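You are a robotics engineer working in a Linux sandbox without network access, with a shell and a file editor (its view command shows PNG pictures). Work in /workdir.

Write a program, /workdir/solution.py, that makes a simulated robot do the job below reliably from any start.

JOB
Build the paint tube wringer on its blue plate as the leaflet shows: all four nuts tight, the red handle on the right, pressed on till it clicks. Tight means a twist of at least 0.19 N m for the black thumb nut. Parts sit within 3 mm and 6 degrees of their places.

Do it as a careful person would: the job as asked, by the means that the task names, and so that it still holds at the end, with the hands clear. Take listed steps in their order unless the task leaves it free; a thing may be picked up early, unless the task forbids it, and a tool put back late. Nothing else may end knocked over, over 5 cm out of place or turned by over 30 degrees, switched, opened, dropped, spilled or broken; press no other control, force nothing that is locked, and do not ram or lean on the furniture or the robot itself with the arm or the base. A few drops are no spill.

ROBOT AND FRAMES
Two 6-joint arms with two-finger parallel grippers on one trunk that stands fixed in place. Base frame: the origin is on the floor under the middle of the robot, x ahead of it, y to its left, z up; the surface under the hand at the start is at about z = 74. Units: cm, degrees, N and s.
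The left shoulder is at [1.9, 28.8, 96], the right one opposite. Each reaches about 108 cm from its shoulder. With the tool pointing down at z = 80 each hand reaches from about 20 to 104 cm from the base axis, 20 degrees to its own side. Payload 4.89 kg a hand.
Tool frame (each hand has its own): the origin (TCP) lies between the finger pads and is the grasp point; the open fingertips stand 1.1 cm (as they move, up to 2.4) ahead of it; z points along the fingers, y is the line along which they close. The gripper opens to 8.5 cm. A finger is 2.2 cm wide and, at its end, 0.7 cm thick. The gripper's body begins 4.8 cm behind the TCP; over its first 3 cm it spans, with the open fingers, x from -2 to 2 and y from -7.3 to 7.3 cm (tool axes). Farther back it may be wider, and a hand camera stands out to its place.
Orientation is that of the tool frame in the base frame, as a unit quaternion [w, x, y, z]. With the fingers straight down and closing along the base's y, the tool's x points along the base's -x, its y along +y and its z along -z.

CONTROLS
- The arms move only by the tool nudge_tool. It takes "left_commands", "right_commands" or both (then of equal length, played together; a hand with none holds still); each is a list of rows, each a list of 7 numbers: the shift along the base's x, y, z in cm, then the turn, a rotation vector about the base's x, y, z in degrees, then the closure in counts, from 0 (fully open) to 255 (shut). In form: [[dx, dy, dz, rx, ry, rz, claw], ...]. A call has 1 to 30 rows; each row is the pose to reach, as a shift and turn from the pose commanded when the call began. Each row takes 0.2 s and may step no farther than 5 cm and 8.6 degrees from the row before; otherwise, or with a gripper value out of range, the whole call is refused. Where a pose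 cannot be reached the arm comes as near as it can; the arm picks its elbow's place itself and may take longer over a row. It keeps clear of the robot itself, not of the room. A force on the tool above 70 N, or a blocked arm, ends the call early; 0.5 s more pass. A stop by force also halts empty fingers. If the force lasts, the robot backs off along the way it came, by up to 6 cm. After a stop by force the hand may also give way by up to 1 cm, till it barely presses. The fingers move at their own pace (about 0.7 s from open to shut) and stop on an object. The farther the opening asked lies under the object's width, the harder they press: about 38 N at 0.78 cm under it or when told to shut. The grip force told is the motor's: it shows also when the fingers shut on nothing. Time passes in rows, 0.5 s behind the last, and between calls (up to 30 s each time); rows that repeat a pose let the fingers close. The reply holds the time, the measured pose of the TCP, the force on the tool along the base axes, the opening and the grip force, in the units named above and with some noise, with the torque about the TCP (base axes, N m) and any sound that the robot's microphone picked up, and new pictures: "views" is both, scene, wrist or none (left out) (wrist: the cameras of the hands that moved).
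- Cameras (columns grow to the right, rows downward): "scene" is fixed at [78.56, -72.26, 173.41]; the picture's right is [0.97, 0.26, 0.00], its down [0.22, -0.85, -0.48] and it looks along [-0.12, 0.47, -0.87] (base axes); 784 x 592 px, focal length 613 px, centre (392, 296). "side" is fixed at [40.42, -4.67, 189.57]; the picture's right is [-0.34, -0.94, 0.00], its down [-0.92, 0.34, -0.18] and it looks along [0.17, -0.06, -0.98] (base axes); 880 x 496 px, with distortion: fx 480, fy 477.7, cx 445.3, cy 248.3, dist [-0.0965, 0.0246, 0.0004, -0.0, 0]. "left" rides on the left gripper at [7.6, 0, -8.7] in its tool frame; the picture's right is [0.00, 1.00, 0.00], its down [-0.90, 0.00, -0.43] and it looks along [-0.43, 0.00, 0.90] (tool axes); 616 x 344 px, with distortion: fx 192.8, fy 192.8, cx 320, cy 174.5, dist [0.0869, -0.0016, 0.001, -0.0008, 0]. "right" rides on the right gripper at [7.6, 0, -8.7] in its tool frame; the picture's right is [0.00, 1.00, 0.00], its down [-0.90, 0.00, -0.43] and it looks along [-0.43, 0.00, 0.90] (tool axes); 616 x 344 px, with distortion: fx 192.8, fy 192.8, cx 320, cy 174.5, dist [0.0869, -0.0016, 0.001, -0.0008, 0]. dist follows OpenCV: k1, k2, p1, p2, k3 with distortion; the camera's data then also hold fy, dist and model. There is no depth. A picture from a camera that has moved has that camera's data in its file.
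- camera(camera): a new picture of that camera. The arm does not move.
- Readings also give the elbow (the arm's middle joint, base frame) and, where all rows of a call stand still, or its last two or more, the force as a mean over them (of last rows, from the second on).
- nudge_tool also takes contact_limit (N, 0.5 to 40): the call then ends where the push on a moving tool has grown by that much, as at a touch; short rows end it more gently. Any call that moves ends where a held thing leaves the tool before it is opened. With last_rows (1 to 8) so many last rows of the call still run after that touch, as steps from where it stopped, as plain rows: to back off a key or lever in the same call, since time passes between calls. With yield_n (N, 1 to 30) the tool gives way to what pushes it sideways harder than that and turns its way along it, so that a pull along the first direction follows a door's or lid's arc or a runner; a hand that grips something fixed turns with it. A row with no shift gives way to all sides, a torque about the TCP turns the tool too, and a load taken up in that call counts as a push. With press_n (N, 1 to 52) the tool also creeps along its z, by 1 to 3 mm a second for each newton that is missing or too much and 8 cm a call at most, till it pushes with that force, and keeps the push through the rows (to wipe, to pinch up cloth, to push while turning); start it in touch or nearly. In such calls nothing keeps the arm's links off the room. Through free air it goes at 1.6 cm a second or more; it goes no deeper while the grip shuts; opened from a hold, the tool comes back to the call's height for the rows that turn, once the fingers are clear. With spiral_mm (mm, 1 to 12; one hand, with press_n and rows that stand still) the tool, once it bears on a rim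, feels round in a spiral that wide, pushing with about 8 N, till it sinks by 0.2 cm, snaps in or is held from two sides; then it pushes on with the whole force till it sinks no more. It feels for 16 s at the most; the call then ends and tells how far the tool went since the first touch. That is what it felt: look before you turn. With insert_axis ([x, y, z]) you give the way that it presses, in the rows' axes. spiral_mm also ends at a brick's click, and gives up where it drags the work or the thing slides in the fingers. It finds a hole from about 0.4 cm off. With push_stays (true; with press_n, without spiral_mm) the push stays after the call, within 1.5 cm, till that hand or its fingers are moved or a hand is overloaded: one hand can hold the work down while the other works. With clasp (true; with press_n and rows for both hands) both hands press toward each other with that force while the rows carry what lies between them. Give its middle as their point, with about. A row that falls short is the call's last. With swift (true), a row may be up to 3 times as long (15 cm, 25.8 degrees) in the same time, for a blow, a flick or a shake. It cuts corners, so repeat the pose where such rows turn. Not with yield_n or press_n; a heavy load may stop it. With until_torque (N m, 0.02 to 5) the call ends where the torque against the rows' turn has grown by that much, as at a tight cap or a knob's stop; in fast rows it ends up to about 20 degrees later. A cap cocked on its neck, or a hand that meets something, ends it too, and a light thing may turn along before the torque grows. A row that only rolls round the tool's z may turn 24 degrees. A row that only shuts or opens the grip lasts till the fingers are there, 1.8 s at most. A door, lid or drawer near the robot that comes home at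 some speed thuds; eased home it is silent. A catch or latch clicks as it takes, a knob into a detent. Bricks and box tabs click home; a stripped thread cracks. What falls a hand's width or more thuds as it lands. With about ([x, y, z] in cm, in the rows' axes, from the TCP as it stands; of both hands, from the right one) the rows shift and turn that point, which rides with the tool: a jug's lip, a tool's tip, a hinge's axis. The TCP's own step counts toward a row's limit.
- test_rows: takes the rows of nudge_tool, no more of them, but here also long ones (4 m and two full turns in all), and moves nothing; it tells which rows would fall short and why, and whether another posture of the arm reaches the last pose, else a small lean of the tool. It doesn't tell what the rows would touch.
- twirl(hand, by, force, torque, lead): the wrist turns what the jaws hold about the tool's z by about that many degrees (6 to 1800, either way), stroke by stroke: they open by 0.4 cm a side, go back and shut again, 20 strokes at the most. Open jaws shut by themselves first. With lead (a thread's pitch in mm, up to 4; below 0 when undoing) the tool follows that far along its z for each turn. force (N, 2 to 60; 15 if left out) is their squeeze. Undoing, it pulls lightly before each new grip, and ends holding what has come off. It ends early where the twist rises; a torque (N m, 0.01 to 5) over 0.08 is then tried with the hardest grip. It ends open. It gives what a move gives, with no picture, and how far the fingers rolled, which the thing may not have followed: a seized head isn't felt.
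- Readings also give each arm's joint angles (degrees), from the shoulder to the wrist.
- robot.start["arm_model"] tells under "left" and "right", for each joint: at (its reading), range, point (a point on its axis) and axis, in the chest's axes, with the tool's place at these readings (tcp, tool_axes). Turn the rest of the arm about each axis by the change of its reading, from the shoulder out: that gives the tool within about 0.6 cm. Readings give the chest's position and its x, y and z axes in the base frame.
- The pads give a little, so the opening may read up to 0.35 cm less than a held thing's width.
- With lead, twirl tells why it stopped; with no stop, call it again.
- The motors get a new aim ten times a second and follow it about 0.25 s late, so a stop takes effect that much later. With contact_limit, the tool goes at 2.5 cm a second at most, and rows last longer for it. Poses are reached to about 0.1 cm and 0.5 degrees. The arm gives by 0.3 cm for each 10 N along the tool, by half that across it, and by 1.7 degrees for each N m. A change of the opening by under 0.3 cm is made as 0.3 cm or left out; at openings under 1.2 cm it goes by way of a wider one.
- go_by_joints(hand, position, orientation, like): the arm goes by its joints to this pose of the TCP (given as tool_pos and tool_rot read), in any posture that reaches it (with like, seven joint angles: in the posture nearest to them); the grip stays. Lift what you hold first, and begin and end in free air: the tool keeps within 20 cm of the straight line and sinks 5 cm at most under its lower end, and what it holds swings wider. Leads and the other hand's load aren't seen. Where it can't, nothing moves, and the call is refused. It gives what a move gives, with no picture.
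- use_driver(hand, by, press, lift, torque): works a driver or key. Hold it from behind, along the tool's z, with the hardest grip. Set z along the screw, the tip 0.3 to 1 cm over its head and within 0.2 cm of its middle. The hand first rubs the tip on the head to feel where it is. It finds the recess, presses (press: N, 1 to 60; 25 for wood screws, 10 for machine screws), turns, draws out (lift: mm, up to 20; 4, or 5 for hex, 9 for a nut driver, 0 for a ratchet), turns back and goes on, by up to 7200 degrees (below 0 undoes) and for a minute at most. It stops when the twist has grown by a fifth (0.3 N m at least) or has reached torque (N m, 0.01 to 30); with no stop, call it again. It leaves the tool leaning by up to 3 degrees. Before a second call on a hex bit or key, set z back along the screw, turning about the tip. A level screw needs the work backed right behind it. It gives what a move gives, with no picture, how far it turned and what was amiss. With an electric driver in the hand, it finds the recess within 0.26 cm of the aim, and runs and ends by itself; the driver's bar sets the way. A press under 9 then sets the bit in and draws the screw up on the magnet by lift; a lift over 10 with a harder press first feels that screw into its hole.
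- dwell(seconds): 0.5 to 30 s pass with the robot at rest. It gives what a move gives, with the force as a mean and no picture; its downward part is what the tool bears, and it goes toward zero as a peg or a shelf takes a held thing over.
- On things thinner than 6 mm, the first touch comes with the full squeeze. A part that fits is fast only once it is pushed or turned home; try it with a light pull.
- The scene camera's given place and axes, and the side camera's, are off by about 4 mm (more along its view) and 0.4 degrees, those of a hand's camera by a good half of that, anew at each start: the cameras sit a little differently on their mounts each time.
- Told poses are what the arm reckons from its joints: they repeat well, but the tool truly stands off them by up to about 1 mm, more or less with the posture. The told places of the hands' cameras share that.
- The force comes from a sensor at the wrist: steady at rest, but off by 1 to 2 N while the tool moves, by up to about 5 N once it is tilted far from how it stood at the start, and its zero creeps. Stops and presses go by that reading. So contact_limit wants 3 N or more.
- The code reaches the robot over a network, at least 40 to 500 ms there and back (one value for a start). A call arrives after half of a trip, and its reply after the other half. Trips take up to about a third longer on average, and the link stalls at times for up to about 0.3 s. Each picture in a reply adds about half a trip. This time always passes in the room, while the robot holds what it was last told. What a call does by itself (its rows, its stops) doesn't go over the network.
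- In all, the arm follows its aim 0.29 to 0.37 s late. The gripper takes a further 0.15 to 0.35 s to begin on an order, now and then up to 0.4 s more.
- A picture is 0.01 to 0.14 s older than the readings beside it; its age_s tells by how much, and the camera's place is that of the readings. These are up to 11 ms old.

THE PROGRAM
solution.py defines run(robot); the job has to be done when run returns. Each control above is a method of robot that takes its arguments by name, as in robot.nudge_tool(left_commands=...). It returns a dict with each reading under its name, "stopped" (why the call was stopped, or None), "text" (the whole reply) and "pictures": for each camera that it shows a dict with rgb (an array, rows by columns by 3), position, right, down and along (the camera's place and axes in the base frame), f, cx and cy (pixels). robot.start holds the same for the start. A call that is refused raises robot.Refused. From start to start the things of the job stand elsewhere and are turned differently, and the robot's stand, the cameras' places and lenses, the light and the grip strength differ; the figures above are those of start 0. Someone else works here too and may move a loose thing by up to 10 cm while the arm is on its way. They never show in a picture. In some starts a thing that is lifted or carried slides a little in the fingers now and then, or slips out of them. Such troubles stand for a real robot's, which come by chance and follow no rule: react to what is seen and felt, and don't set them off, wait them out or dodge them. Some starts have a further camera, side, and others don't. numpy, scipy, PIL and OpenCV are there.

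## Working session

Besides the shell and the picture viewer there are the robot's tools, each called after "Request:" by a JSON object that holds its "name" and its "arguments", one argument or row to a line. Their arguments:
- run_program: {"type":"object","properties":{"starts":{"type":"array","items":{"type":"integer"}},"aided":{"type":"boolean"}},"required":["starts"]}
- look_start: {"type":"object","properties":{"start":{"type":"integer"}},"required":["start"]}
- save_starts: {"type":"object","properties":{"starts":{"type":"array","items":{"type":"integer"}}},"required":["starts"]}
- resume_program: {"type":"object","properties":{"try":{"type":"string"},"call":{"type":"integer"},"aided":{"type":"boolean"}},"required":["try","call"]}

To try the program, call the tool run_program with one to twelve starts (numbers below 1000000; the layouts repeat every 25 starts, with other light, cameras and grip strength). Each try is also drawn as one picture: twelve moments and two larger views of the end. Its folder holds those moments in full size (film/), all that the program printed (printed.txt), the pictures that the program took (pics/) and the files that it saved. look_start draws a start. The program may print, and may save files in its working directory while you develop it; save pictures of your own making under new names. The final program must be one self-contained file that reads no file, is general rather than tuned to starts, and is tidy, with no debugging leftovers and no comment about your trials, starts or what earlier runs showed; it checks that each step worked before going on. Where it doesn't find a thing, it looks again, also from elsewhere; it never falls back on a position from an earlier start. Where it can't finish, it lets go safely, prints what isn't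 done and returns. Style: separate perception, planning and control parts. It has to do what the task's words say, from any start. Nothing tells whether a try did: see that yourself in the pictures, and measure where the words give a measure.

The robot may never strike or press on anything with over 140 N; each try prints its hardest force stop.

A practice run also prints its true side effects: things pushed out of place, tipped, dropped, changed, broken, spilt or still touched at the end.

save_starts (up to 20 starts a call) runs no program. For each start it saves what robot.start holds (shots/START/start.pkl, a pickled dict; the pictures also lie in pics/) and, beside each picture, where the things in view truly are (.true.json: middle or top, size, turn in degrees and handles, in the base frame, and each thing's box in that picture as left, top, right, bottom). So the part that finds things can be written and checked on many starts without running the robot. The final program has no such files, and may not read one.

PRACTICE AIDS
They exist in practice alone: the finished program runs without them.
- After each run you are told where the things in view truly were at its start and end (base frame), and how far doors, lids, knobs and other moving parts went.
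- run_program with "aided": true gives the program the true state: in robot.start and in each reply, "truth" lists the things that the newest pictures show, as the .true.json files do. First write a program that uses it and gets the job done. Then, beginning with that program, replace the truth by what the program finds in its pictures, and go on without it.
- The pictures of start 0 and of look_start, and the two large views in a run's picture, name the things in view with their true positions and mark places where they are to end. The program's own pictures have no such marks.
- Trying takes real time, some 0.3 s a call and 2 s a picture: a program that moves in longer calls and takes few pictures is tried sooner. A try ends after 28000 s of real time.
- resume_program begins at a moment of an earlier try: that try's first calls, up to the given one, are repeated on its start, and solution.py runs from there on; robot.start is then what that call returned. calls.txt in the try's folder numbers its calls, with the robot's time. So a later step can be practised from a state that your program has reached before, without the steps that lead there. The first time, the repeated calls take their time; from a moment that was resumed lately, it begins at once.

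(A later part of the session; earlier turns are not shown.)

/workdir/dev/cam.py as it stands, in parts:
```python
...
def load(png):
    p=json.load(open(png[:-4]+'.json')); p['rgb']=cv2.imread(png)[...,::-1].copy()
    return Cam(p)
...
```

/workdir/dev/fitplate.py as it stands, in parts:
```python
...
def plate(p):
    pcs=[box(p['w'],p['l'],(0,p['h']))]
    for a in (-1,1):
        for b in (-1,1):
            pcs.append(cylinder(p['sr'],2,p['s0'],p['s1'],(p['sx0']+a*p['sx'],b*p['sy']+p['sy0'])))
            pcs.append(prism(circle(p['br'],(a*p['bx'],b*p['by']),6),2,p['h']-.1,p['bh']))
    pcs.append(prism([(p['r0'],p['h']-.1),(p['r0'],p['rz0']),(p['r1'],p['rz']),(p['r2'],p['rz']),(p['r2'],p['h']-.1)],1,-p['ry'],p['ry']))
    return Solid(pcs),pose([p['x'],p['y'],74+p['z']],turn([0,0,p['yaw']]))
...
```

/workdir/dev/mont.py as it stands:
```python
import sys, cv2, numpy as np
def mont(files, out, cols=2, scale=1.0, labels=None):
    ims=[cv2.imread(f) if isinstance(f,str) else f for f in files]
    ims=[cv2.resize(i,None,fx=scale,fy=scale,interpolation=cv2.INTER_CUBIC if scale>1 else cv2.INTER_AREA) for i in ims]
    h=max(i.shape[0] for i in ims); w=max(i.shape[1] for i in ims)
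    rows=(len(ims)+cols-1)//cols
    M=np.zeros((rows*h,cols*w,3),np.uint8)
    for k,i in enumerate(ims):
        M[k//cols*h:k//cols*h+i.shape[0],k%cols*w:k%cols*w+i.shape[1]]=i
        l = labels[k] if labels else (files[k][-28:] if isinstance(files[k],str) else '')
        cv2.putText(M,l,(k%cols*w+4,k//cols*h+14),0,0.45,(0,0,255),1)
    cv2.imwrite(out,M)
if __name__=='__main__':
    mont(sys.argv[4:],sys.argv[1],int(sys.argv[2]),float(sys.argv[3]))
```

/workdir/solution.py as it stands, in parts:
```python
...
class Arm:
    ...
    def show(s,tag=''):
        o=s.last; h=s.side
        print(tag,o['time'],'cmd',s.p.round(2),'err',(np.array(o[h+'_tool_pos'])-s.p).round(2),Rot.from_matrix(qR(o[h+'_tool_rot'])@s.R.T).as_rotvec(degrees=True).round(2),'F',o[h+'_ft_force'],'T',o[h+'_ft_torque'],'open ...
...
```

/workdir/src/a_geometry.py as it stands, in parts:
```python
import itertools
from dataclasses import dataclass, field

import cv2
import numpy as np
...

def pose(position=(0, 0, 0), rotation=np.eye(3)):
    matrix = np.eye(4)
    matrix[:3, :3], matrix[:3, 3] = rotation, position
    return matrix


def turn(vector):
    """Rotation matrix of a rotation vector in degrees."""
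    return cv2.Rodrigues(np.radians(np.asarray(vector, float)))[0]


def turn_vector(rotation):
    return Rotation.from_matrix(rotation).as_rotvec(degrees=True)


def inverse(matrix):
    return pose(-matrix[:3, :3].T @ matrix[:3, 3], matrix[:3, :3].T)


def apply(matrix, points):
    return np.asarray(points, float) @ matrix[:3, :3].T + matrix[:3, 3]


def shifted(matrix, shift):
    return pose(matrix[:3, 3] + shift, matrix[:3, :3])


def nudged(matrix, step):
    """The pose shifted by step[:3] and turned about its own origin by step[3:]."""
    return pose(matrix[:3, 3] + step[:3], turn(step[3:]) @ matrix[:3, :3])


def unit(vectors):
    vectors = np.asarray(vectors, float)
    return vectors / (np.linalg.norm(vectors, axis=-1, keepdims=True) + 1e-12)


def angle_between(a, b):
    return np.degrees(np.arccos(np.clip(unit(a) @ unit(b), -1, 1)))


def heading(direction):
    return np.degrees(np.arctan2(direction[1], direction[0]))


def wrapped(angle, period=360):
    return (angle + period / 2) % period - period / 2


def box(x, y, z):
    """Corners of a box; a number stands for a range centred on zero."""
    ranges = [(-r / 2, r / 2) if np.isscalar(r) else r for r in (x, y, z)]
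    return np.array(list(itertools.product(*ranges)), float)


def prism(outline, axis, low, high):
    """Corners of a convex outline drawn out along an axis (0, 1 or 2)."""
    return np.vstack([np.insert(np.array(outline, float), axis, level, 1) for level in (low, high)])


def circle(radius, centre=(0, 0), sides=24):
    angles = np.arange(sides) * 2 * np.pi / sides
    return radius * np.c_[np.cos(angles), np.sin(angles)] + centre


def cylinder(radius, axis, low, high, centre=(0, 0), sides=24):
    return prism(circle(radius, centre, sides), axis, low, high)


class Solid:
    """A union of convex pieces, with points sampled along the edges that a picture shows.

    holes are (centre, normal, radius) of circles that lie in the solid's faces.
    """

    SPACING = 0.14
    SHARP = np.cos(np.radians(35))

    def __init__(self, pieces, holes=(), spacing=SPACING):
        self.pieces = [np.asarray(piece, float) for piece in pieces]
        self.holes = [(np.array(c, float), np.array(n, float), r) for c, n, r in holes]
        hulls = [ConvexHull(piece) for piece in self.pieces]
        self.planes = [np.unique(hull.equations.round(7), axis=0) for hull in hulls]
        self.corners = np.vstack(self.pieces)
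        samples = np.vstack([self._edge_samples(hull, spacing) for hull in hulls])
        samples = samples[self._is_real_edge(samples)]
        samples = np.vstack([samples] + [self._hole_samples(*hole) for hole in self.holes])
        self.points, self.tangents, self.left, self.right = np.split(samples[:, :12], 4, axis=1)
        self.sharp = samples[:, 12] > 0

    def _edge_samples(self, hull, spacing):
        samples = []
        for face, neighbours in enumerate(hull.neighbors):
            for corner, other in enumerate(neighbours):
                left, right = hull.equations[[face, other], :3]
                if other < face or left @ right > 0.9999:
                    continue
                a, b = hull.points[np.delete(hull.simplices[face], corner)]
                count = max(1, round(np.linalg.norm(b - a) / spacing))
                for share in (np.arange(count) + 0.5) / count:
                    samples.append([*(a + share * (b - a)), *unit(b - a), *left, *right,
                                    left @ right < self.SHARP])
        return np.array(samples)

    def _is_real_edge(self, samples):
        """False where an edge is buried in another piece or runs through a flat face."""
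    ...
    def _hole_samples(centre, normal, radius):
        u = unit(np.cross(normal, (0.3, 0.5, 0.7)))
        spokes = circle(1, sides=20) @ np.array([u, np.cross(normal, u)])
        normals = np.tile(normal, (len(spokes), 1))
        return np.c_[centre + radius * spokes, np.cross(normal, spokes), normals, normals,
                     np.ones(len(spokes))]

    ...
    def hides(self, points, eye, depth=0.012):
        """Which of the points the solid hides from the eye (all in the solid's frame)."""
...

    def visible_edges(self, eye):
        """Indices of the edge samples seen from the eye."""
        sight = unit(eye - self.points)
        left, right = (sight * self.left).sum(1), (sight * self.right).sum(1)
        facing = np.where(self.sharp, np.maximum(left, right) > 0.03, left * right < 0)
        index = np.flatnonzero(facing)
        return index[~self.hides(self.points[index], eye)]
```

```bash
cd /workdir && python - <<'EOF'
s=open('src/a_geometry.py').read()
s=s.replace('''import itertools
from dataclasses import dataclass, field
''','''import itertools
from dataclasses import dataclass, field
from functools import cached_property, lru_cache
''')
old=s[s.index("    SPACING = 0.14"):s.index("    def _edge_samples")]
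new='''    SHARP = np.cos(np.radians(35))

    def __init__(self, pieces, holes=(), spacing=0.14):
        self.pieces = [np.asarray(piece, float) for piece in pieces]
        self.holes = [(np.array(c, float), np.array(n, float), r) for c, n, r in holes]
        self.spacing = spacing
        self.hulls = [ConvexHull(piece) for piece in self.pieces]
        self.planes = [np.unique(hull.equations.round(7), axis=0) for hull in self.hulls]
        self.corners = np.vstack(self.pieces)
        self.radius = np.linalg.norm(self.corners, axis=1).max()

    @cached_property
    def edges(self):
        """Rows of point, tangent, the normals of the two faces, and whether it is sharp."""
        samples = np.vstack([self._edge_samples(hull, self.spacing) for hull in self.hulls])
        samples = samples[self._is_real_edge(samples)]
        return np.vstack([samples] + [self._hole_samples(*hole) for hole in self.holes])

'''
s=s.replace(old,new)
old=s[s.index("    def visible_edges"):]
new='''    def visible_edges(self, eye):
        """Points and tangents of the edge samples that are seen from the eye."""
        points, tangents, left, right, sharp = np.split(self.edges, (3, 6, 9, 12), axis=1)
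        sight = unit(eye - points)
        left, right = (sight * left).sum(1), (sight * right).sum(1)
        facing = np.where(sharp[:, 0] > 0, np.maximum(left, right) > 0.03, left * right < 0)
        index = np.flatnonzero(facing)
        index = index[~self.hides(points[index], eye)]
        return points[index], tangents[index]
'''
s=s.replace(old,new)
open('src/a_geometry.py','w').write(s)
EOF
cp src/a_geometry.py /tmp/a_geometry_new.py
cat > src/b_parts.py <<'EOF'


# ======================================================================================
# The parts, the leaflet's steps and the gripper
#
# A part's frame has its origin in the part's middle and lies as in the finished wringer:
# x away from the robot, y along the rollers to the left, z up.
# ======================================================================================

TABLE = 74.0
SIDES = (-1, 1)
HALF_TURNS = [turn(180 * axis) for axis in (X, Y, Z)]

PLATE_TOP = 0.8
STUD_TOP = 9.5
ROLLER_X, STUD_SPREAD, CHEEK_Y = 1.0, 2.6, 5.3
STUDS = [(ROLLER_X + a * STUD_SPREAD, b * CHEEK_Y) for a in (1, -1) for b in (1, -1)]


def plate_solid(stud_foot):
    ramp = [(-5.56, 0.7), (-5.56, 0.85), (-1.59, 3.6), (-1.03, 3.6), (-1.03, 0.7)]
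    bolts = [cylinder(0.533, 2, 0.7, 1.1, (4.9 * a, 7.9 * b), 6) for a in SIDES for b in SIDES]
    studs = [cylinder(0.3, 2, stud_foot, STUD_TOP, centre) for centre in STUDS]
    return Solid([box(11.97, 17.96, (0, PLATE_TOP)), prism(ramp, 1, -3.4, 3.4)] + bolts + studs,
                 spacing=0.2)


PLATE = plate_solid(stud_foot=0.7)
PLATE_MARKS = plate_solid(stud_foot=7.6)  # below their threads the studs mirror the plate


def cheek_solid():
    posts = [box((1.02 * side, 3.8 * side), 1.6, 6.3) for side in SIDES]
    holes = [((STUD_SPREAD * a, 0, 3.15 * b), b * Z, 0.33) for a in SIDES for b in SIDES]
    return Solid(posts + [box(2.2, 1.6, (-3.15, -2.3))], holes)


def block_solid(height, groove_below, groove_above):
    core = (0.45 * groove_below - height / 2, height / 2 - 0.45 * groove_above)
    pieces = [box(1.1, 2.4, core)]
    for side in SIDES:
        pieces.append(box((0.5 * side, 0.97 * side), 2.4, height))
        pieces += [box((0.9 * side, 1.4 * side), (0.85 * end, 1.2 * end), height) for end in SIDES]
    return Solid(pieces, spacing=0.1)


def bar_solid():
    holes = [((STUD_SPREAD * a, 0, 0.5 * b), b * Z, 0.34) for a in SIDES for b in SIDES]
    return Solid([box(7.6, 1.6, 1.0)], holes)


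def roller_solid(splined):
    pieces = [cylinder(1.15, 1, -3.9, 3.9), cylinder(0.5, 1, -6.7, 6.7)]
    return Solid(pieces + [cylinder(0.42, 1, -8.4, -6.6)] * splined)


def nut_solid():
    head, boss = cylinder(1.2, 2, -0.23, 0.65, sides=48), cylinder(0.65, 2, -0.65, -0.2)
    return Solid([head, boss], [(0.65 * side * Z, side * Z, 0.28) for side in SIDES])


def handle_solid():
    """Its origin is the mouth of the bore."""
    hub = np.vstack([cylinder(0.9, 1, -1.7, 0), cylinder(0.4, 1, -2.6, -1.7)])
    wing = np.array([(0, -2.3), (1.48, -1.3), (2.88, -1.98), (2.87, -4.32), (1.28, -4.38),
                     (0, -3.38)])
    wings = [prism(wing * (side, 1), 2, -0.33, 0.33) for side in SIDES]
    return Solid([hub] + wings, [((0, 0, 0), Y, 0.42)], spacing=0.1)


@dataclass(eq=False)
class Kind:
    """A kind of part, and the grip with which it goes into its seat.

    The fingers close along the part's axis `across`, on `width`, with their tips at `pinch`.
    """

    name: str
    colour: str
    solid: Solid
    across: np.ndarray
    width: float
    pinch: tuple
    symmetries: list
    round_about: np.ndarray = None


CHEEK = Kind("cheek", "grey", cheek_solid(), X, 7.6, (0, 0, 0.65), HALF_TURNS[2:])
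BRONZE = Kind("bronze block", "yellow", block_solid(1.5, False, True), Y, 2.4, (0, 0, -0.45),
              HALF_TURNS[2:])
SPACER = Kind("black spacer", "black", block_solid(2.5, True, True), Y, 2.4, (0, 0, 0.15),
              HALF_TURNS)
WHITE = Kind("white block", "grey", block_solid(1.4, True, False), Y, 2.4, (0, 0, -0.05),
             HALF_TURNS[2:])
SILVER = Kind("silver roller", "grey", roller_solid(False), X, 2.3, (0, 0, -0.5),
              HALF_TURNS[2:], Y)
GOLD = Kind("gold roller", "yellow", roller_solid(True), X, 2.3, (0, 0, -0.7), [], Y)
BAR = Kind("red bar", "red", bar_solid(), X, 7.6, (0, 0, -0.35), HALF_TURNS)
NUT = Kind("thumb nut", "black", nut_solid(), Y, 2.45, (0, 0, -0.35), [], Z)
HANDLE = Kind("red handle", "red", handle_solid(), X, 5.74, (0, -3.1, -0.65), HALF_TURNS[1:2])


def leaflet_steps():
    """Each part and its seat in the plate's frame, in the leaflet's order."""
    def pair(kind, height):
        return [(kind, (ROLLER_X, side * CHEEK_Y, height)) for side in (1, -1)]

    return [*pair(CHEEK, 3.95), *pair(BRONZE, 2.4), (SILVER, (ROLLER_X, 0, 3.15)),
            *pair(SPACER, 4.4), (GOLD, (ROLLER_X, 0, 5.65)), *pair(WHITE, 6.35), *pair(BAR, 7.6),
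            *[(NUT, (x, y, 8.75)) for x, y in STUDS], (HANDLE, (ROLLER_X, -6.8, 5.65))]


DOWN = np.diag([-1.0, 1.0, -1.0])
WIDEST = 8.5
CAMERA_MOUNT = pose((7.58, 0, -8.74), turn((0, -25.5, 0)) @ turn((0, 0, 90)))


def tip_ahead(opening):
    """How far the fingertips stand ahead of the TCP."""
    return np.sqrt(5.7 ** 2 - (opening / 2 - 0.55) ** 2) - 3.29


@lru_cache
def finger_solid(opening):
    """The fingers with their links, and the palm, in the tool's frame."""
    tip = np.array([opening / 2, tip_ahead(opening)])
    knuckle, outer = circle(0.62, tip + (0.55, -5.15), 8), circle(0.62, tip + (2.55, -5.25), 8)
    outlines = [(1.1, tip + [(0, 0), (0.7, 0), (0.75, -3.75), (0, -3.75)]),
                (0.7, tip + [(0.6, -0.2), (1.12, -0.65), (1.2, -5), (0.6, -5)]),
                (1.95, np.vstack([knuckle, circle(0.62, (1.2, -8.4), 8)])),
                (1.35, np.vstack([knuckle, outer, circle(0.7, (6.5, -8.8), 8)]))]
    pieces = [prism(outline * (side, 1), 0, -half, half)
              for half, outline in outlines for side in SIDES]
    return Solid(pieces + [box(4.0, 5.0, (-9, -4.8))], spacing=0.4)


@lru_cache
def pad_solid(opening):
    tip = tip_ahead(opening)
    return Solid([box(2.2, (side * opening / 2, side * (opening / 2 + 0.6)), (tip - 3.75, tip))
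                  for side in SIDES])


WRIST = Solid([cylinder(4.3, 2, -29, -7.8, sides=8), box((3, 10), 6, (-12.5, -7.8))], spacing=1.0)
EOF
cat > src/e_control.py <<'EOF'


# ======================================================================================
# Control
# ======================================================================================

class Trouble(Exception):
    """A step did not go as planned."""


class Arm:
    """One arm with its gripper and camera. Every move starts from the measured pose."""

    ROWS, ROW_SHIFT, ROW_TURN = 30, 4.5, 8.0

    def __init__(self, robot, side):
        self.robot, self.side = robot, side
        self.reach = Reach(robot.start, side)
        self.mount = CAMERA_MOUNT
        self.claw = 0
        self.read(robot.start)

    def read(self, reply):
        w, *xyz = reply[f"{self.side}_tool_rot"]
        self.tool = pose(reply[f"{self.side}_tool_pos"], Rotation.from_quat([*xyz, w]).as_matrix())
        self.opening = reply[f"{self.side}_opening"]
        self.force = np.array(reply[f"{self.side}_ft_force"])
        self.reply = reply
        return reply

    def look(self):
        picture = self.read(self.robot.camera(camera=self.side))["pictures"][self.side]
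        return View.from_hand(picture, self.tool[:3, 3], self.mount, self.opening)

    def play(self, poses, **options):
        """One call whose rows are these poses."""
        rows = [[*map(float, target[:3, 3] - self.tool[:3, 3]),
                 *map(float, turn_vector(target[:3, :3] @ self.tool[:3, :3].T)), self.claw]
                for target in poses]
        return self.read(self.robot.nudge_tool(**{f"{self.side}_commands": rows}, **options))

    def move(self, *targets, pace=1.0, opening=None):
        """Go through the poses on straight lines, in free air."""
        if opening is not None:
            self.claw = claw_for(opening)
        rows = []
        for start, end in zip((self.tool, *targets), targets):
            rows += self.reach.line(start, end, self.ROW_SHIFT * pace, self.ROW_TURN)
        rows.append(rows[-1])
        while rows:
            count = 1
            while count < min(len(rows), self.ROWS) and turn_between(self.tool, rows[count]) < 165:
                count += 1
            reply = self.play(rows[:count])
            if reply["stopped"] or np.linalg.norm(self.tool[:3, 3] - rows[count - 1][:3, 3]) > 0.45:
                raise Trouble(f"the {self.side} arm fell short ({reply['stopped']})")
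            rows = rows[count:]

    def settle(self, target, within=0.02):
        """Go to the pose, and take up what is left of the arm's error."""
        self.move(target)
        for _ in range(3):
            if (np.linalg.norm(self.tool[:2, 3] - target[:2, 3]) < within
                    and turn_between(self.tool, target) < 0.25):
                return
            self.move(target)

    def feel(self, shift, limit, step=0.4, **options):
        """Go straight until the push has grown by the limit; tells whether it did."""
        count = int(np.clip(np.ceil(np.linalg.norm(shift) / step), 1, self.ROWS))
        rows = [shifted(self.tool, np.asarray(shift) * k / count) for k in range(1, count + 1)]
        return bool(self.play(rows, contact_limit=limit, **options)["stopped"])

    def grip(self, opening):
        self.claw = claw_for(opening)
        self.play([self.tool])
        return self.opening


def claw_for(opening):
    return int(round(255 * np.clip(1 - opening / WIDEST, 0, 1)))
EOF
cat >> src/a_geometry.py <<'EOF'
EOF
python - <<'EOF'
s=open('/workdir/src/a_geometry.py').read()
s=s.replace('''def inverse(matrix):''','''def turn_between(a, b):
    cosine = ((a[:3, :3] * b[:3, :3]).sum() - 1) / 2
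    return np.degrees(np.arccos(np.clip(cosine, -1, 1)))


def swing(start, end):
    """The least rotation that takes one direction to another."""
    return turn(unit(np.cross(start, end)) * angle_between(start, end))


def inverse(matrix):''')
open('/workdir/src/a_geometry.py','w').write(s)
EOF
cat > src/d_planning.py <<'EOF'


# ======================================================================================
# Planning
# ======================================================================================

def hand_pose(position, yaw=0.0, pointing=-Z):
    """A tool pose: turned by yaw about the vertical, then swung to point as asked."""
    return pose(position, swing(-Z, pointing) @ turn(yaw * Z) @ DOWN)


class Reach:
    """Which tool poses an arm can take, and how its wrist gets from one to another."""

    WRIST_TURN, SLACK = 163, 1.0

    def __init__(self, start, side):
        model = start["arm_model"][side]
        points = np.array(model["point"]) + start["chest position"]
        across, wrist_axis = np.array(model["axis"])[[1, 6]]
        tcp = np.array(model["tcp"]) + start["chest position"]
        wrist = points[6] + wrist_axis * ((points[5] - points[6]) @ wrist_axis)
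        self.pivot = points[0]
        self.offset = (wrist - self.pivot) @ across
        self.hand, self.forehand = np.linalg.norm(wrist - [tcp, points[5]], axis=1)
        self.stretch = sum(np.linalg.norm(np.cross(b - a, across))
                           for a, b in ((points[1], points[3]), (points[3], points[4])))

    def posture(self, tool):
        """How far the elbow is from straight (cm), and the turn of the last joint."""
        wrist = tool[:3, 3] - self.hand * tool[:3, 2] - self.pivot
        span = max(np.hypot(*wrist[:2]), abs(self.offset))
        across = turn((heading(wrist) - np.degrees(np.arcsin(self.offset / span))) * Z) @ Y
        back = unit(np.cross(across, tool[:3, 2]))
        spare = self.stretch - np.linalg.norm(np.cross(wrist + self.forehand * back, across))
        return spare, heading(back @ tool[:3, :2])

    def allows(self, *tools):
        return all(self.SLACK < spare < self.stretch - 25 and abs(twist) < self.WRIST_TURN
                   for spare, twist in map(self.posture, tools))

    def yaw(self, tool):
        """The yaw of hand_pose, counted the way that the last joint can turn."""
        upright = swing(tool[:3, 2], -Z) @ tool[:3, :3] @ DOWN
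        guess = heading(tool[:3, 3] - self.pivot) + self.posture(tool)[1]
        return guess + wrapped(heading(upright[:, 0]) - guess)

    def line(self, start, end, shift_step, turn_step):
        """Poses from start to end, no farther apart than the steps."""
        yaws = np.array([self.yaw(start), self.yaw(end)])
        angle = np.hypot(yaws[1] - yaws[0], 1.1 * angle_between(start[:3, 2], end[:3, 2]))
        length = np.linalg.norm(end[:3, 3] - start[:3, 3])
        count = int(np.ceil(max(length / shift_step, angle / turn_step, 1)))
        poses = []
        for share in np.arange(1, count + 1) / count:
            between = (1 - share) * start + share * end
            poses.append(hand_pose(between[:3, 3], yaws @ (1 - share, share), between[:3, 2]))
        return poses


def grip_pose(closing, pointing, tips, width):
    """The tool pose with the fingertips at a point, once they have closed to the width."""
    rotation = np.column_stack([np.cross(closing, pointing), closing, pointing])
    return pose(tips - tip_ahead(width) * np.asarray(pointing), rotation)
EOF
cat > src/c_perception.py <<'EOF'


# ======================================================================================
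# Perception
# ======================================================================================

class View:
    """A picture with its camera; for a hand's camera also the tool's pose and opening."""

    def __init__(self, picture, camera, tool=None, opening=None):
        self.rgb, self.camera, self.tool, self.opening = picture["rgb"], camera, tool, opening
        self.focal = np.array([picture["f"], picture.get("fy", picture["f"])])
        self.centre = np.array([picture["cx"], picture["cy"]])
        self.distortion = np.array(picture.get("dist", np.zeros(5)), float)
        self.size = np.array(self.rgb.shape[1::-1])

    @staticmethod
    def told_camera(picture):
        axes = np.column_stack([picture["right"], picture["down"], picture["along"]])
        return pose(picture["position"], Rotation.from_matrix(axes).as_matrix())

    @classmethod
    def from_hand(cls, picture, position, mount, opening):
        tool = pose(position, (cls.told_camera(picture) @ inverse(CAMERA_MOUNT))[:3, :3])
        return cls(picture, tool @ mount, tool, opening)

    @property
    def eye(self):
        return self.camera[:3, 3]

    def _distort(self, flat):
        k1, k2, p1, p2, k3 = self.distortion
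        x, y = flat[..., 0], flat[..., 1]
        r2 = x * x + y * y
        gain = 1 + r2 * (k1 + r2 * (k2 + r2 * k3)) + 2 * p1 * y + 2 * p2 * x
        return np.stack([x * gain + p2 * r2, y * gain + p1 * r2], -1)

    def pixels(self, local):
        """Where points given in the camera's frame show."""
        flat = local[..., :2] / np.maximum(local[..., 2:], 0.01)
        return self._distort(np.clip(flat, -2, 2)) * self.focal + self.centre

    def project(self, points):
        return self.pixels(apply(inverse(self.camera), points))

    def rays(self, pixels):
        flat = wanted = (np.asarray(pixels, float) - self.centre) / self.focal
        for _ in range(25):
            flat = flat + 0.7 * (wanted - self._distort(flat))
        return unit(np.insert(flat, 2, 1.0, axis=-1)) @ self.camera[:3, :3].T

    def at_height(self, pixels, height):
        rays = self.rays(pixels)
        return self.eye + rays * (height - self.eye[2]) / np.minimum(rays[..., 2:], -1e-3)

    def outline(self, solid, place, scale=1, corner=(0, 0), size=None):
        """A mask of the pixels that a solid covers."""
        mask = np.zeros((self.size if size is None else size)[::-1] * scale, np.uint8)
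        local = inverse(self.camera) @ place
        for piece in solid.pieces:
            pixels = (self.pixels(apply(local, piece)) - corner + 0.5) * scale - 0.5
            hull = cv2.convexHull(np.round(pixels * 16).astype(np.int32))
            cv2.fillConvexPoly(mask, hull, 1, shift=4)
        return mask

    @cached_property
    def smooth(self):
        return cv2.GaussianBlur(self.rgb.astype(np.float32), (0, 0), 0.6)

    @cached_property
    def gripper(self):
        """A mask of the pixels that the fingers cover."""
        if self.tool is None:
            return np.zeros(self.size[::-1], np.uint8)
        mask = self.outline(finger_solid(round(self.opening, 1)), self.tool)
        mask[-22:] = 1
        return cv2.dilate(mask, np.ones((5, 5), np.uint8))

    def shows(self, pixels, margin=4):
        """Which of these places lie in the picture and beside the fingers."""
        inside = ((pixels >= margin) & (pixels < self.size - margin)).all(-1)
        return inside & (sample(self.gripper, pixels, cv2.INTER_NEAREST) == 0)

    def nearest_edges(self, pixels, normals, reach):
        """For each pixel, the offset to the best edge along its normal, and its strength."""
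        steps = np.arange(-reach - 1, reach + 1.01, 0.5)
        lines = pixels[:, None] + steps[:, None] * normals[:, None]
        along = normals[:, None, ::-1] * (1, -1)
        profile = sum(sample(self.smooth, lines + k * along, cv2.INTER_CUBIC) for k in (-1, 0, 1))
        slope = np.linalg.norm(profile[:, 2:] - profile[:, :-2], axis=-1) / 3
        before, here, after, steps = slope[:, :-2], slope[:, 1:-1], slope[:, 2:], steps[2:-2]
        peaks = (here >= before) & (here > after)
        merit = peaks * np.sqrt(here) * np.exp(-0.5 * (steps / (0.8 * reach)) ** 2)
        best = np.arange(len(pixels)), merit.argmax(1)
        bend = np.minimum(before[best] - 2 * here[best] + after[best], -1e-6)
        offsets = steps[best[1]] + np.clip(0.25 * (before[best] - after[best]) / bend, -0.5, 0.5)
        return offsets, here[best] * peaks[best]


def sample(image, pixels, interpolation=cv2.INTER_LINEAR):
    """The image's values at an array of pixels."""
    shape = pixels.shape[:-1] + image.shape[2:]
    if pixels.size == 0:
        return np.zeros(shape, image.dtype)
    grid = pixels.reshape(len(pixels), -1, 2).astype(np.float32)
    return cv2.remap(image, grid, None, interpolation).reshape(shape)


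# ---- Fitting solids to the edges in pictures ----

FAINT_EDGE, CLEAR_EDGE = 5, 25


def seen_edges(view, solid, local, covers=()):
    """The solid's edge points that the view shows, with their pixels and normals there.

    local is the solid's pose in the camera's frame; covers are (solid, pose) that may hide it.
    """
    points, tangents = solid.visible_edges(inverse(local)[:3, 3])
    pixels = view.pixels(apply(local, points))
    along = unit(view.pixels(apply(local, points + 0.01 * tangents)) - pixels)
    shown = view.shows(pixels) | (covers is None)
    for other, place in covers or ():
        to_other = inverse(place) @ view.camera
        shown &= ~other.hides(apply(to_other @ local, points), to_other[:3, 3], depth=0.04)
    return points[shown], pixels[shown], along[shown, ::-1] * (1, -1)


def align(sightings, spread, reaches=(4, 2.5, 1.5, 1.5)):
    """The parameters that bring solids onto the edges in their pictures.

    sightings(parameters) lists the arguments of seen_edges for each solid and view; spread
    tells how far from zero each parameter is expected to be.
    """
    spread = np.asarray(spread, float)
    value = np.zeros(len(spread))
    for reach in reaches:
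        trials = [sightings(value + 1e-3 * step) for step in np.eye(len(spread))]
        rows = []
        for index, (view, solid, local, covers) in enumerate(sightings(value)):
            points, pixels, normals = seen_edges(view, solid, local, covers)
            if len(points):
                offsets, strength = view.nearest_edges(pixels, normals, reach)
                slopes = [((view.pixels(apply(trial[index][2], points)) - pixels) * normals).sum(1)
                          for trial in trials]
                weights = np.minimum(strength / CLEAR_EDGE, 1) * (strength > FAINT_EDGE)
                rows.append(np.c_[np.transpose(slopes) / 1e-3, offsets, weights])
        if not rows:
            break
        rows = np.vstack(rows)
        slopes, offsets, weights = rows[:, :-2], rows[:, -2], rows[:, -1]
        step = np.zeros(len(spread))
        for scale in np.geomspace(reach, 0.2 * reach, 8):
            trust = weights ** 2 / (1 + ((offsets - slopes @ step) / scale) ** 2)
            step = np.linalg.solve(slopes.T * trust @ slopes + np.diag(spread ** -2),
                                   slopes.T * trust @ offsets - value / spread ** 2)
        value = value + step
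    return value


def fit(views, solid, place, spread, covers=(), axes=np.eye(3), **options):
    """The solid's pose, refined; spread is given along and about the columns of axes."""
    def moved(step):
        return nudged(place, np.r_[axes @ step[:3], axes @ step[3:]])

    def sightings(step):
        return [(view, solid, inverse(view.camera) @ moved(step), covers) for view in views]

    return moved(align(sightings, np.maximum(spread, 1e-5), **options))


def edge_support(views, solid, place, covers=()):
    """The share of the solid's visible edges that lie on edges of the pictures."""
    hits = [np.zeros(0)]
    for view in views:
        points, pixels, normals = seen_edges(view, solid, inverse(view.camera) @ place, covers)
        if len(points):
            offsets, strength = view.nearest_edges(pixels, normals, 2)
            hits.append(np.exp(-0.5 * (offsets / 0.7) ** 2) * np.clip(strength / 12, 0, 1) ** 2)
    hits = np.concatenate(hits)
    return hits.sum() / max(len(hits), 40)


def calibrate(views, plate):
    """The camera's place on its hand and the plate's pose, from views of the plate."""
    def unpack(values):
        mount = CAMERA_MOUNT @ pose(values[:3], turn(values[3:6]))
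        return mount, nudged(plate, np.r_[values[6:9], 0, 0, values[9]])

    def sightings(values):
        mount, place = unpack(values)
        pads = (views[0], pad_solid(views[0].opening), inverse(mount), None)
        return [pads] + [(view, PLATE_MARKS, inverse(view.tool @ mount) @ place, ())
                         for view in views]

    return unpack(align(sightings, [0.3] * 3 + [0.4] * 3 + [1, 1, 0.5, 3], (6, 4, 3, 2, 1.5, 1.5)))
EOF
cat > dev/build.py <<'EOF'
"""build.py [extra files...]  -> solution.py from src/*.py (+ extras); also /tmp/sol.py without extras"""
import glob,sys
core=''.join(open(f).read() for f in sorted(glob.glob('/workdir/src/[a-z]_*.py')))
open('/workdir/dev/sol.py','w').write(core)
if len(sys.argv)>1 and sys.argv[1]=='lib': sys.exit()
open('/workdir/solution.py','w').write(core+''.join('\n\n'+open(f).read() for f in sys.argv[1:]))
EOF
cat > dev/tools.py <<'EOF'
import sys,pickle,json,glob,os,time
sys.path.insert(0,'/workdir/dev')
from sol import *
import sol
from mont import mont
np.set_printoptions(precision=3,suppress=True,linewidth=170)
def draw(v,items,k=4,crop=None,pad=12,gamma=.75,size=None,covers=()):
    us=[seen_edges(v,S,inverse(v.camera)@T,covers)[1] for S,T in items]
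    u=np.vstack(us) if us else np.zeros((0,2))
    if crop is None:
        a=np.vstack([v.project(apply(T,S.corners)) for S,T in items]).clip(0,v.size-1)
        crop=[*np.maximum(a.min(0)-pad,0).astype(int),*(a.max(0)+pad).astype(int)]
    im=(255*(v.rgb[crop[1]:crop[3],crop[0]:crop[2],::-1]/255.)**gamma).astype(np.uint8)
    if size: k=size/max(im.shape)
    im=cv2.resize(im,None,fx=k,fy=k,interpolation=cv2.INTER_CUBIC)
    for p in u: cv2.circle(im,tuple(np.round(((p-crop[:2]+.5)*k-.5)*16).astype(int)),12,(255,0,255),-1,cv2.LINE_AA,4)
    return im
def p6(T): return np.r_[T[:3,3],turn_vector(T[:3,:3])].round(2)
EOF
python dev/build.py lib && cat > /tmp/t1.py <<'EOF'
import sys; sys.path.insert(0,'/workdir/dev')
from tools import *
log=pickle.load(open('/workdir/runs/004_start0/log.pkl','rb'))
st=pickle.load(open('/workdir/shots/0/start.pkl','rb'))
R=Reach(st,'right'); L=Reach(st,'left'); print(vars(R),vars(L))
VS=[View.from_hand(l[2],l[3],CAMERA_MOUNT,l[5]) for l in log]
for i in (0,1,2,4,5,11,33,34,50,52,54): print(log[i][6],(R if log[i][1]=='right' else L).posture(VS[i].tool),(R if log[i][1]=='right' else L).yaw(VS[i].tool))
t=time.time()
for idx in ([0,1,2,3,4,5,6,7,8,9,10,11],[0,3,6,10,8,9],[0,3,6,12],[50,51,52,53,54,55]):
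    m,P=calibrate([VS[i] for i in idx],pose((72.8,-14.3,74)))
    print(p6(inverse(CAMERA_MOUNT)@m),p6(P),time.time()-t)
    if len(idx)==12: M=m
VS=[View.from_hand(l[2],l[3],M,l[5]) for l in log]
ims=[]
for i in (12,14,16,18):
    im=VS[i].rgb[...,::-1].copy(); im[VS[i].gripper>0,2]=160; ims.append(im)
mont(ims,'/workdir/v/a.png',2,1.3)
EOF
python /tmp/t1.py
```

```text
{'pivot': array([  5.99, -42.  ,  96.02]), 'offset': np.float64(13.40404976742256), 'hand': np.float64(24.20835832444454), 'forehand': np.float64(9.99613185444503), 'stretch': np.float64(81.70013667948447)} {'pivot': array([ 5.99, 42.  , 96.02]), 'offset': np.float64(-13.395459017421489), 'hand': np.float64(24.198751520729306), 'forehand': np.float64(10.006054189064674), 'stretch': np.float64(81.69815929055088)}
[12.0, 38.0, 0.0, 78.2, 116.2, 90.0, 12.1] (np.float64(18.256611866303274), np.float64(-12.064795243955759)) -1.7688763396250806e-06
[12.1, 38.0, 0.0, 78.2, 116.3, 90.1, 72.1] (np.float64(18.26871401512353), np.float64(-72.05865392086064)) -59.96358267331324
[12.1, 38.1, 0.0, 78.0, 116.1, 90.1, 132.0] (np.float64(18.213182707061016), np.float64(-131.97454963983301)) -119.86619208841726
[12.0, 38.1, 0.0, 78.0, 116.0, 89.8, -48.1] (np.float64(18.19568788433164), np.float64(48.09270643140117)) 60.09061957830204
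[12.0, 38.2, 0.0, 77.8, 115.7, 89.9, -107.8] (np.float64(18.083479941954103), np.float64(107.71216002544438)) 119.75750546102654
[15.6, 33.8, 0.0, 108.7, 176.4, 98.6, 12.9] (np.float64(34.03690034059776), np.float64(-12.885168556257138)) 0.055820002927067236
[-7.4, 54.2, 0.0, 64.0, 122.2, 119.7, 81.6] (np.float64(12.397039679741582), np.float64(-81.6295324453422)) -90.12979688572908
[-6.1, 57.1, 0.0, 65.6, 139.8, 121.0, 59.1] (np.float64(12.991568982851973), np.float64(-59.026703546105864)) -69.90261119879497
[31.1, 61.4, 0.0, 34.6, 96.0, 90.0, 31.0] (np.float64(3.7149239029090353), np.float64(30.988584242824867)) -0.07929109804321044
[31.1, 61.5, 0.0, 34.5, 95.8, 89.9, -88.6] (np.float64(3.6905668298457925), np.float64(-88.6379433892494)) -119.68221866200827
[31.1, 61.5, 0.0, 34.3, 95.6, 90.0, 151.3] (np.float64(3.662977639834722), np.float64(151.2691375355666)) 120.18317848088392
[-0.17 -0.17  0.38 -0.24 -0.21 -0.04] [ 72.51 -14.05  73.96   0.     0.    -0.02] 0.5792319774627686
[-0.17 -0.15  0.39 -0.21 -0.2  -0.03] [ 72.51 -14.04  73.97   0.     0.    -0.02] 0.7866702079772949
[-0.17 -0.14  0.39 -0.18 -0.19 -0.08] [ 72.51 -14.04  73.98   0.     0.     0.03] 0.9188055992126465
[-0.09 -0.23  0.1  -0.09  0.09 -0.1 ] [ 72.52 -13.98  74.     0.     0.    -0.13] 1.1180405616760254
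```

View /workdir/v/a.png

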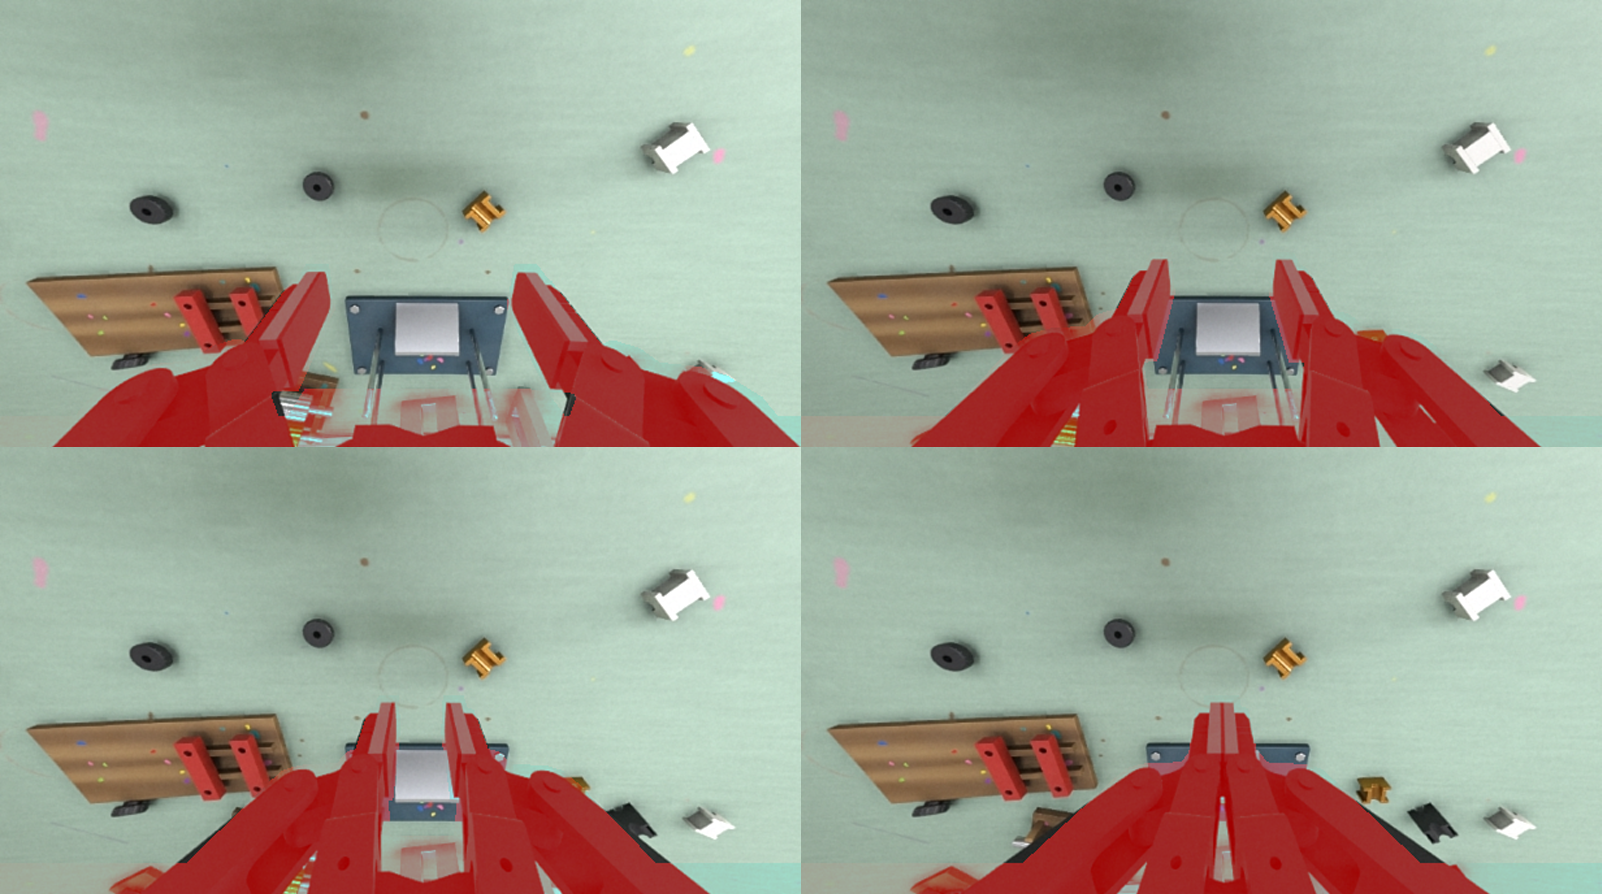

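```bash
cd /workdir && sed -i 's/circle(0.62, (1.2, -8.4), 8)/circle(0.7, (1.1, -8.0), 8)/; s/circle(0.7, (6.5, -8.8), 8)/circle(0.8, (6.9, -8.4), 8)/; s/box(4.0, 5.0, (-9, -4.8))/box(4.0, 5.0, (-9, -5.1))/' src/b_parts.py && python dev/build.py lib && cat > /tmp/t2.py <<'EOF'
import sys; sys.path.insert(0,'/workdir/dev')
from tools import *
for s in range(25):
    th={}
    for f in glob.glob(f'/workdir/shots/{s}/pics/*.true.json'):
        for t in json.load(open(f))['things']: th[(t['name'],tuple(t['centre']))]=t
    d=sorted([(round(np.hypot(t['centre'][0]-6,t['centre'][1]+42)),t['name'][:5]) for t in th.values()])[::-1]
    print(s,len(th),d[:4],[t['tilt'] for t in th.values() if 'nut' in t['name']])
EOF
python /tmp/t2.py
```

```text
0 16 [(100, 'black'), (93, 'white'), (89, 'wring'), (88, 'black')] [0, 0, 0, 46]
1 16 [(110, 'wring'), (94, 'bronz'), (91, 'white'), (88, 'wring')] [0, 0, 0, 0]
2 16 [(85, 'bronz'), (82, 'black'), (80, 'wring'), (80, 'gold ')] [0, 0, 0, 0]
3 16 [(108, 'white'), (101, 'white'), (94, 'bronz'), (91, 'wring')] [0, 0, 55, 0]
4 16 [(102, 'white'), (98, 'black'), (95, 'wring'), (91, 'wring')] [0, 0, 0, 0]
5 16 [(105, 'wring'), (89, 'white'), (88, 'bronz'), (86, 'bronz')] [0, 0, 16, 46]
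6 16 [(96, 'white'), (90, 'bronz'), (79, 'black'), (77, 'wring')] [0, 0, 0, 0]
7 16 [(86, 'black'), (81, 'gold '), (81, 'bronz'), (80, 'white')] [0, 0, 0, 17]
8 16 [(88, 'wring'), (79, 'white'), (76, 'wring'), (73, 'gold ')] [0, 0, 0, 0]
9 16 [(106, 'white'), (94, 'wring'), (87, 'white'), (87, 'black')] [0, 0, 0, 0]
10 16 [(108, 'black'), (104, 'white'), (96, 'bronz'), (93, 'wring')] [0, 0, 0, 0]
11 16 [(85, 'wring'), (80, 'bronz'), (76, 'wring'), (75, 'bronz')] [0, 0, 0, 0]
12 16 [(102, 'wring'), (89, 'black'), (88, 'white'), (87, 'wring')] [0, 0, 0, 0]
13 16 [(110, 'bronz'), (100, 'black'), (94, 'bronz'), (93, 'wring')] [0, 0, 0, 0]
14 16 [(107, 'wring'), (93, 'black'), (88, 'black'), (87, 'wring')] [0, 0, 0, 0]
15 16 [(97, 'white'), (95, 'bronz'), (89, 'black'), (88, 'bronz')] [0, 0, 0, 48]
16 16 [(87, 'wring'), (87, 'white'), (82, 'bronz'), (81, 'bronz')] [0, 0, 0, 0]
17 16 [(92, 'white'), (92, 'bronz'), (87, 'wring'), (87, 'black')] [0, 0, 0, 0]
18 16 [(98, 'white'), (92, 'wring'), (89, 'bronz'), (86, 'black')] [0, 0, 0, 0]
19 16 [(102, 'black'), (95, 'bronz'), (94, 'black'), (91, 'bronz')] [0, 0, 51, 0]
20 16 [(87, 'wring'), (86, 'white'), (85, 'gold '), (80, 'wring')] [0, 0, 0, 0]
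21 16 [(104, 'wring'), (98, 'bronz'), (84, 'wring'), (84, 'black')] [0, 0, 0, 0]
22 16 [(115, 'white'), (98, 'black'), (95, 'bronz'), (86, 'wring')] [0, 0, 0, 0]
23 16 [(111, 'wring'), (106, 'white'), (90, 'white'), (89, 'gold ')] [0, 0, 0, 0]
24 16 [(93, 'white'), (91, 'white'), (88, 'wring'), (88, 'black')] [0, 0, 0, 0]
```

View /workdir/shots/2/pics/000_scene.png

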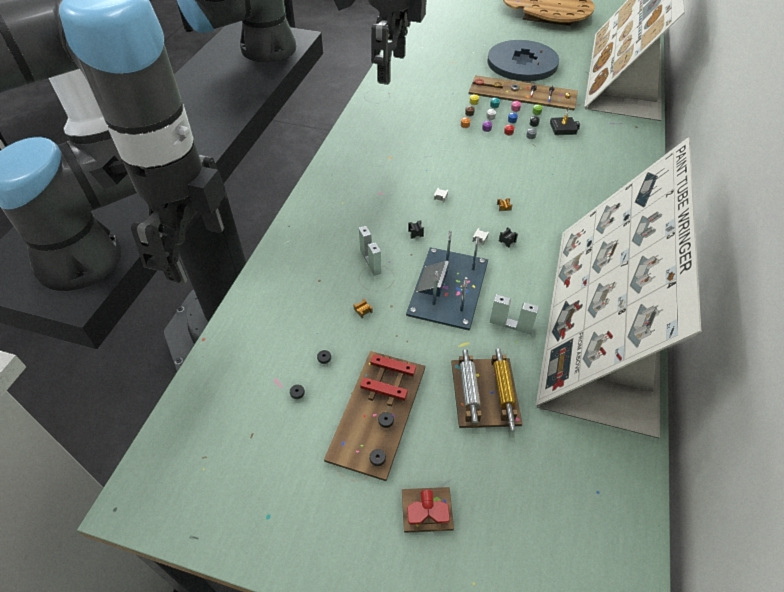

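```bash
cd /workdir && ls shots/2/pics; python -c "
import json
for t in json.load(open('shots/2/pics/000_scene.true.json'))['things']: print(t['name'],t['centre'],t['yaw'])"
```

```text
000_left.json
000_left.png
000_left.true.json
000_right.json
000_right.png
000_right.true.json
000_scene.json
000_scene.png
000_scene.true.json
000_side.json
000_side.png
000_side.true.json
wringer cheek [56.1, -21.8, 77.1] 40.0
bronze bearing block [58.7, -34.0, 74.7] 52.0
black spacer block [62.6, -11.5, 75.2] -59.0
white bearing block [64.9, 1.2, 74.7] -4.0
red bridge bar [67.8, -45.2, 76.1] -92.0
wringer cheek [85.3, -29.6, 77.1] 86.0
bronze bearing block [78.8, 2.0, 74.7] 113.0
black spacer block [81.2, -8.4, 75.2] 60.0
white bearing block [75.7, -9.2, 74.7] -11.0
red bridge bar [67.6, -50.0, 76.1] -92.0
silver roller [80.8, -45.6, 76.7] 173.0
gold roller [86.4, -44.6, 76.7] 153.0
black thumb nut [55.7, -46.1, 74.6] 15.0
black thumb nut [69.5, -54.9, 75.4] -96.0
black thumb nut [53.9, -53.8, 74.6] -162.0
black thumb nut [70.1, -61.3, 75.4] -92.0
```

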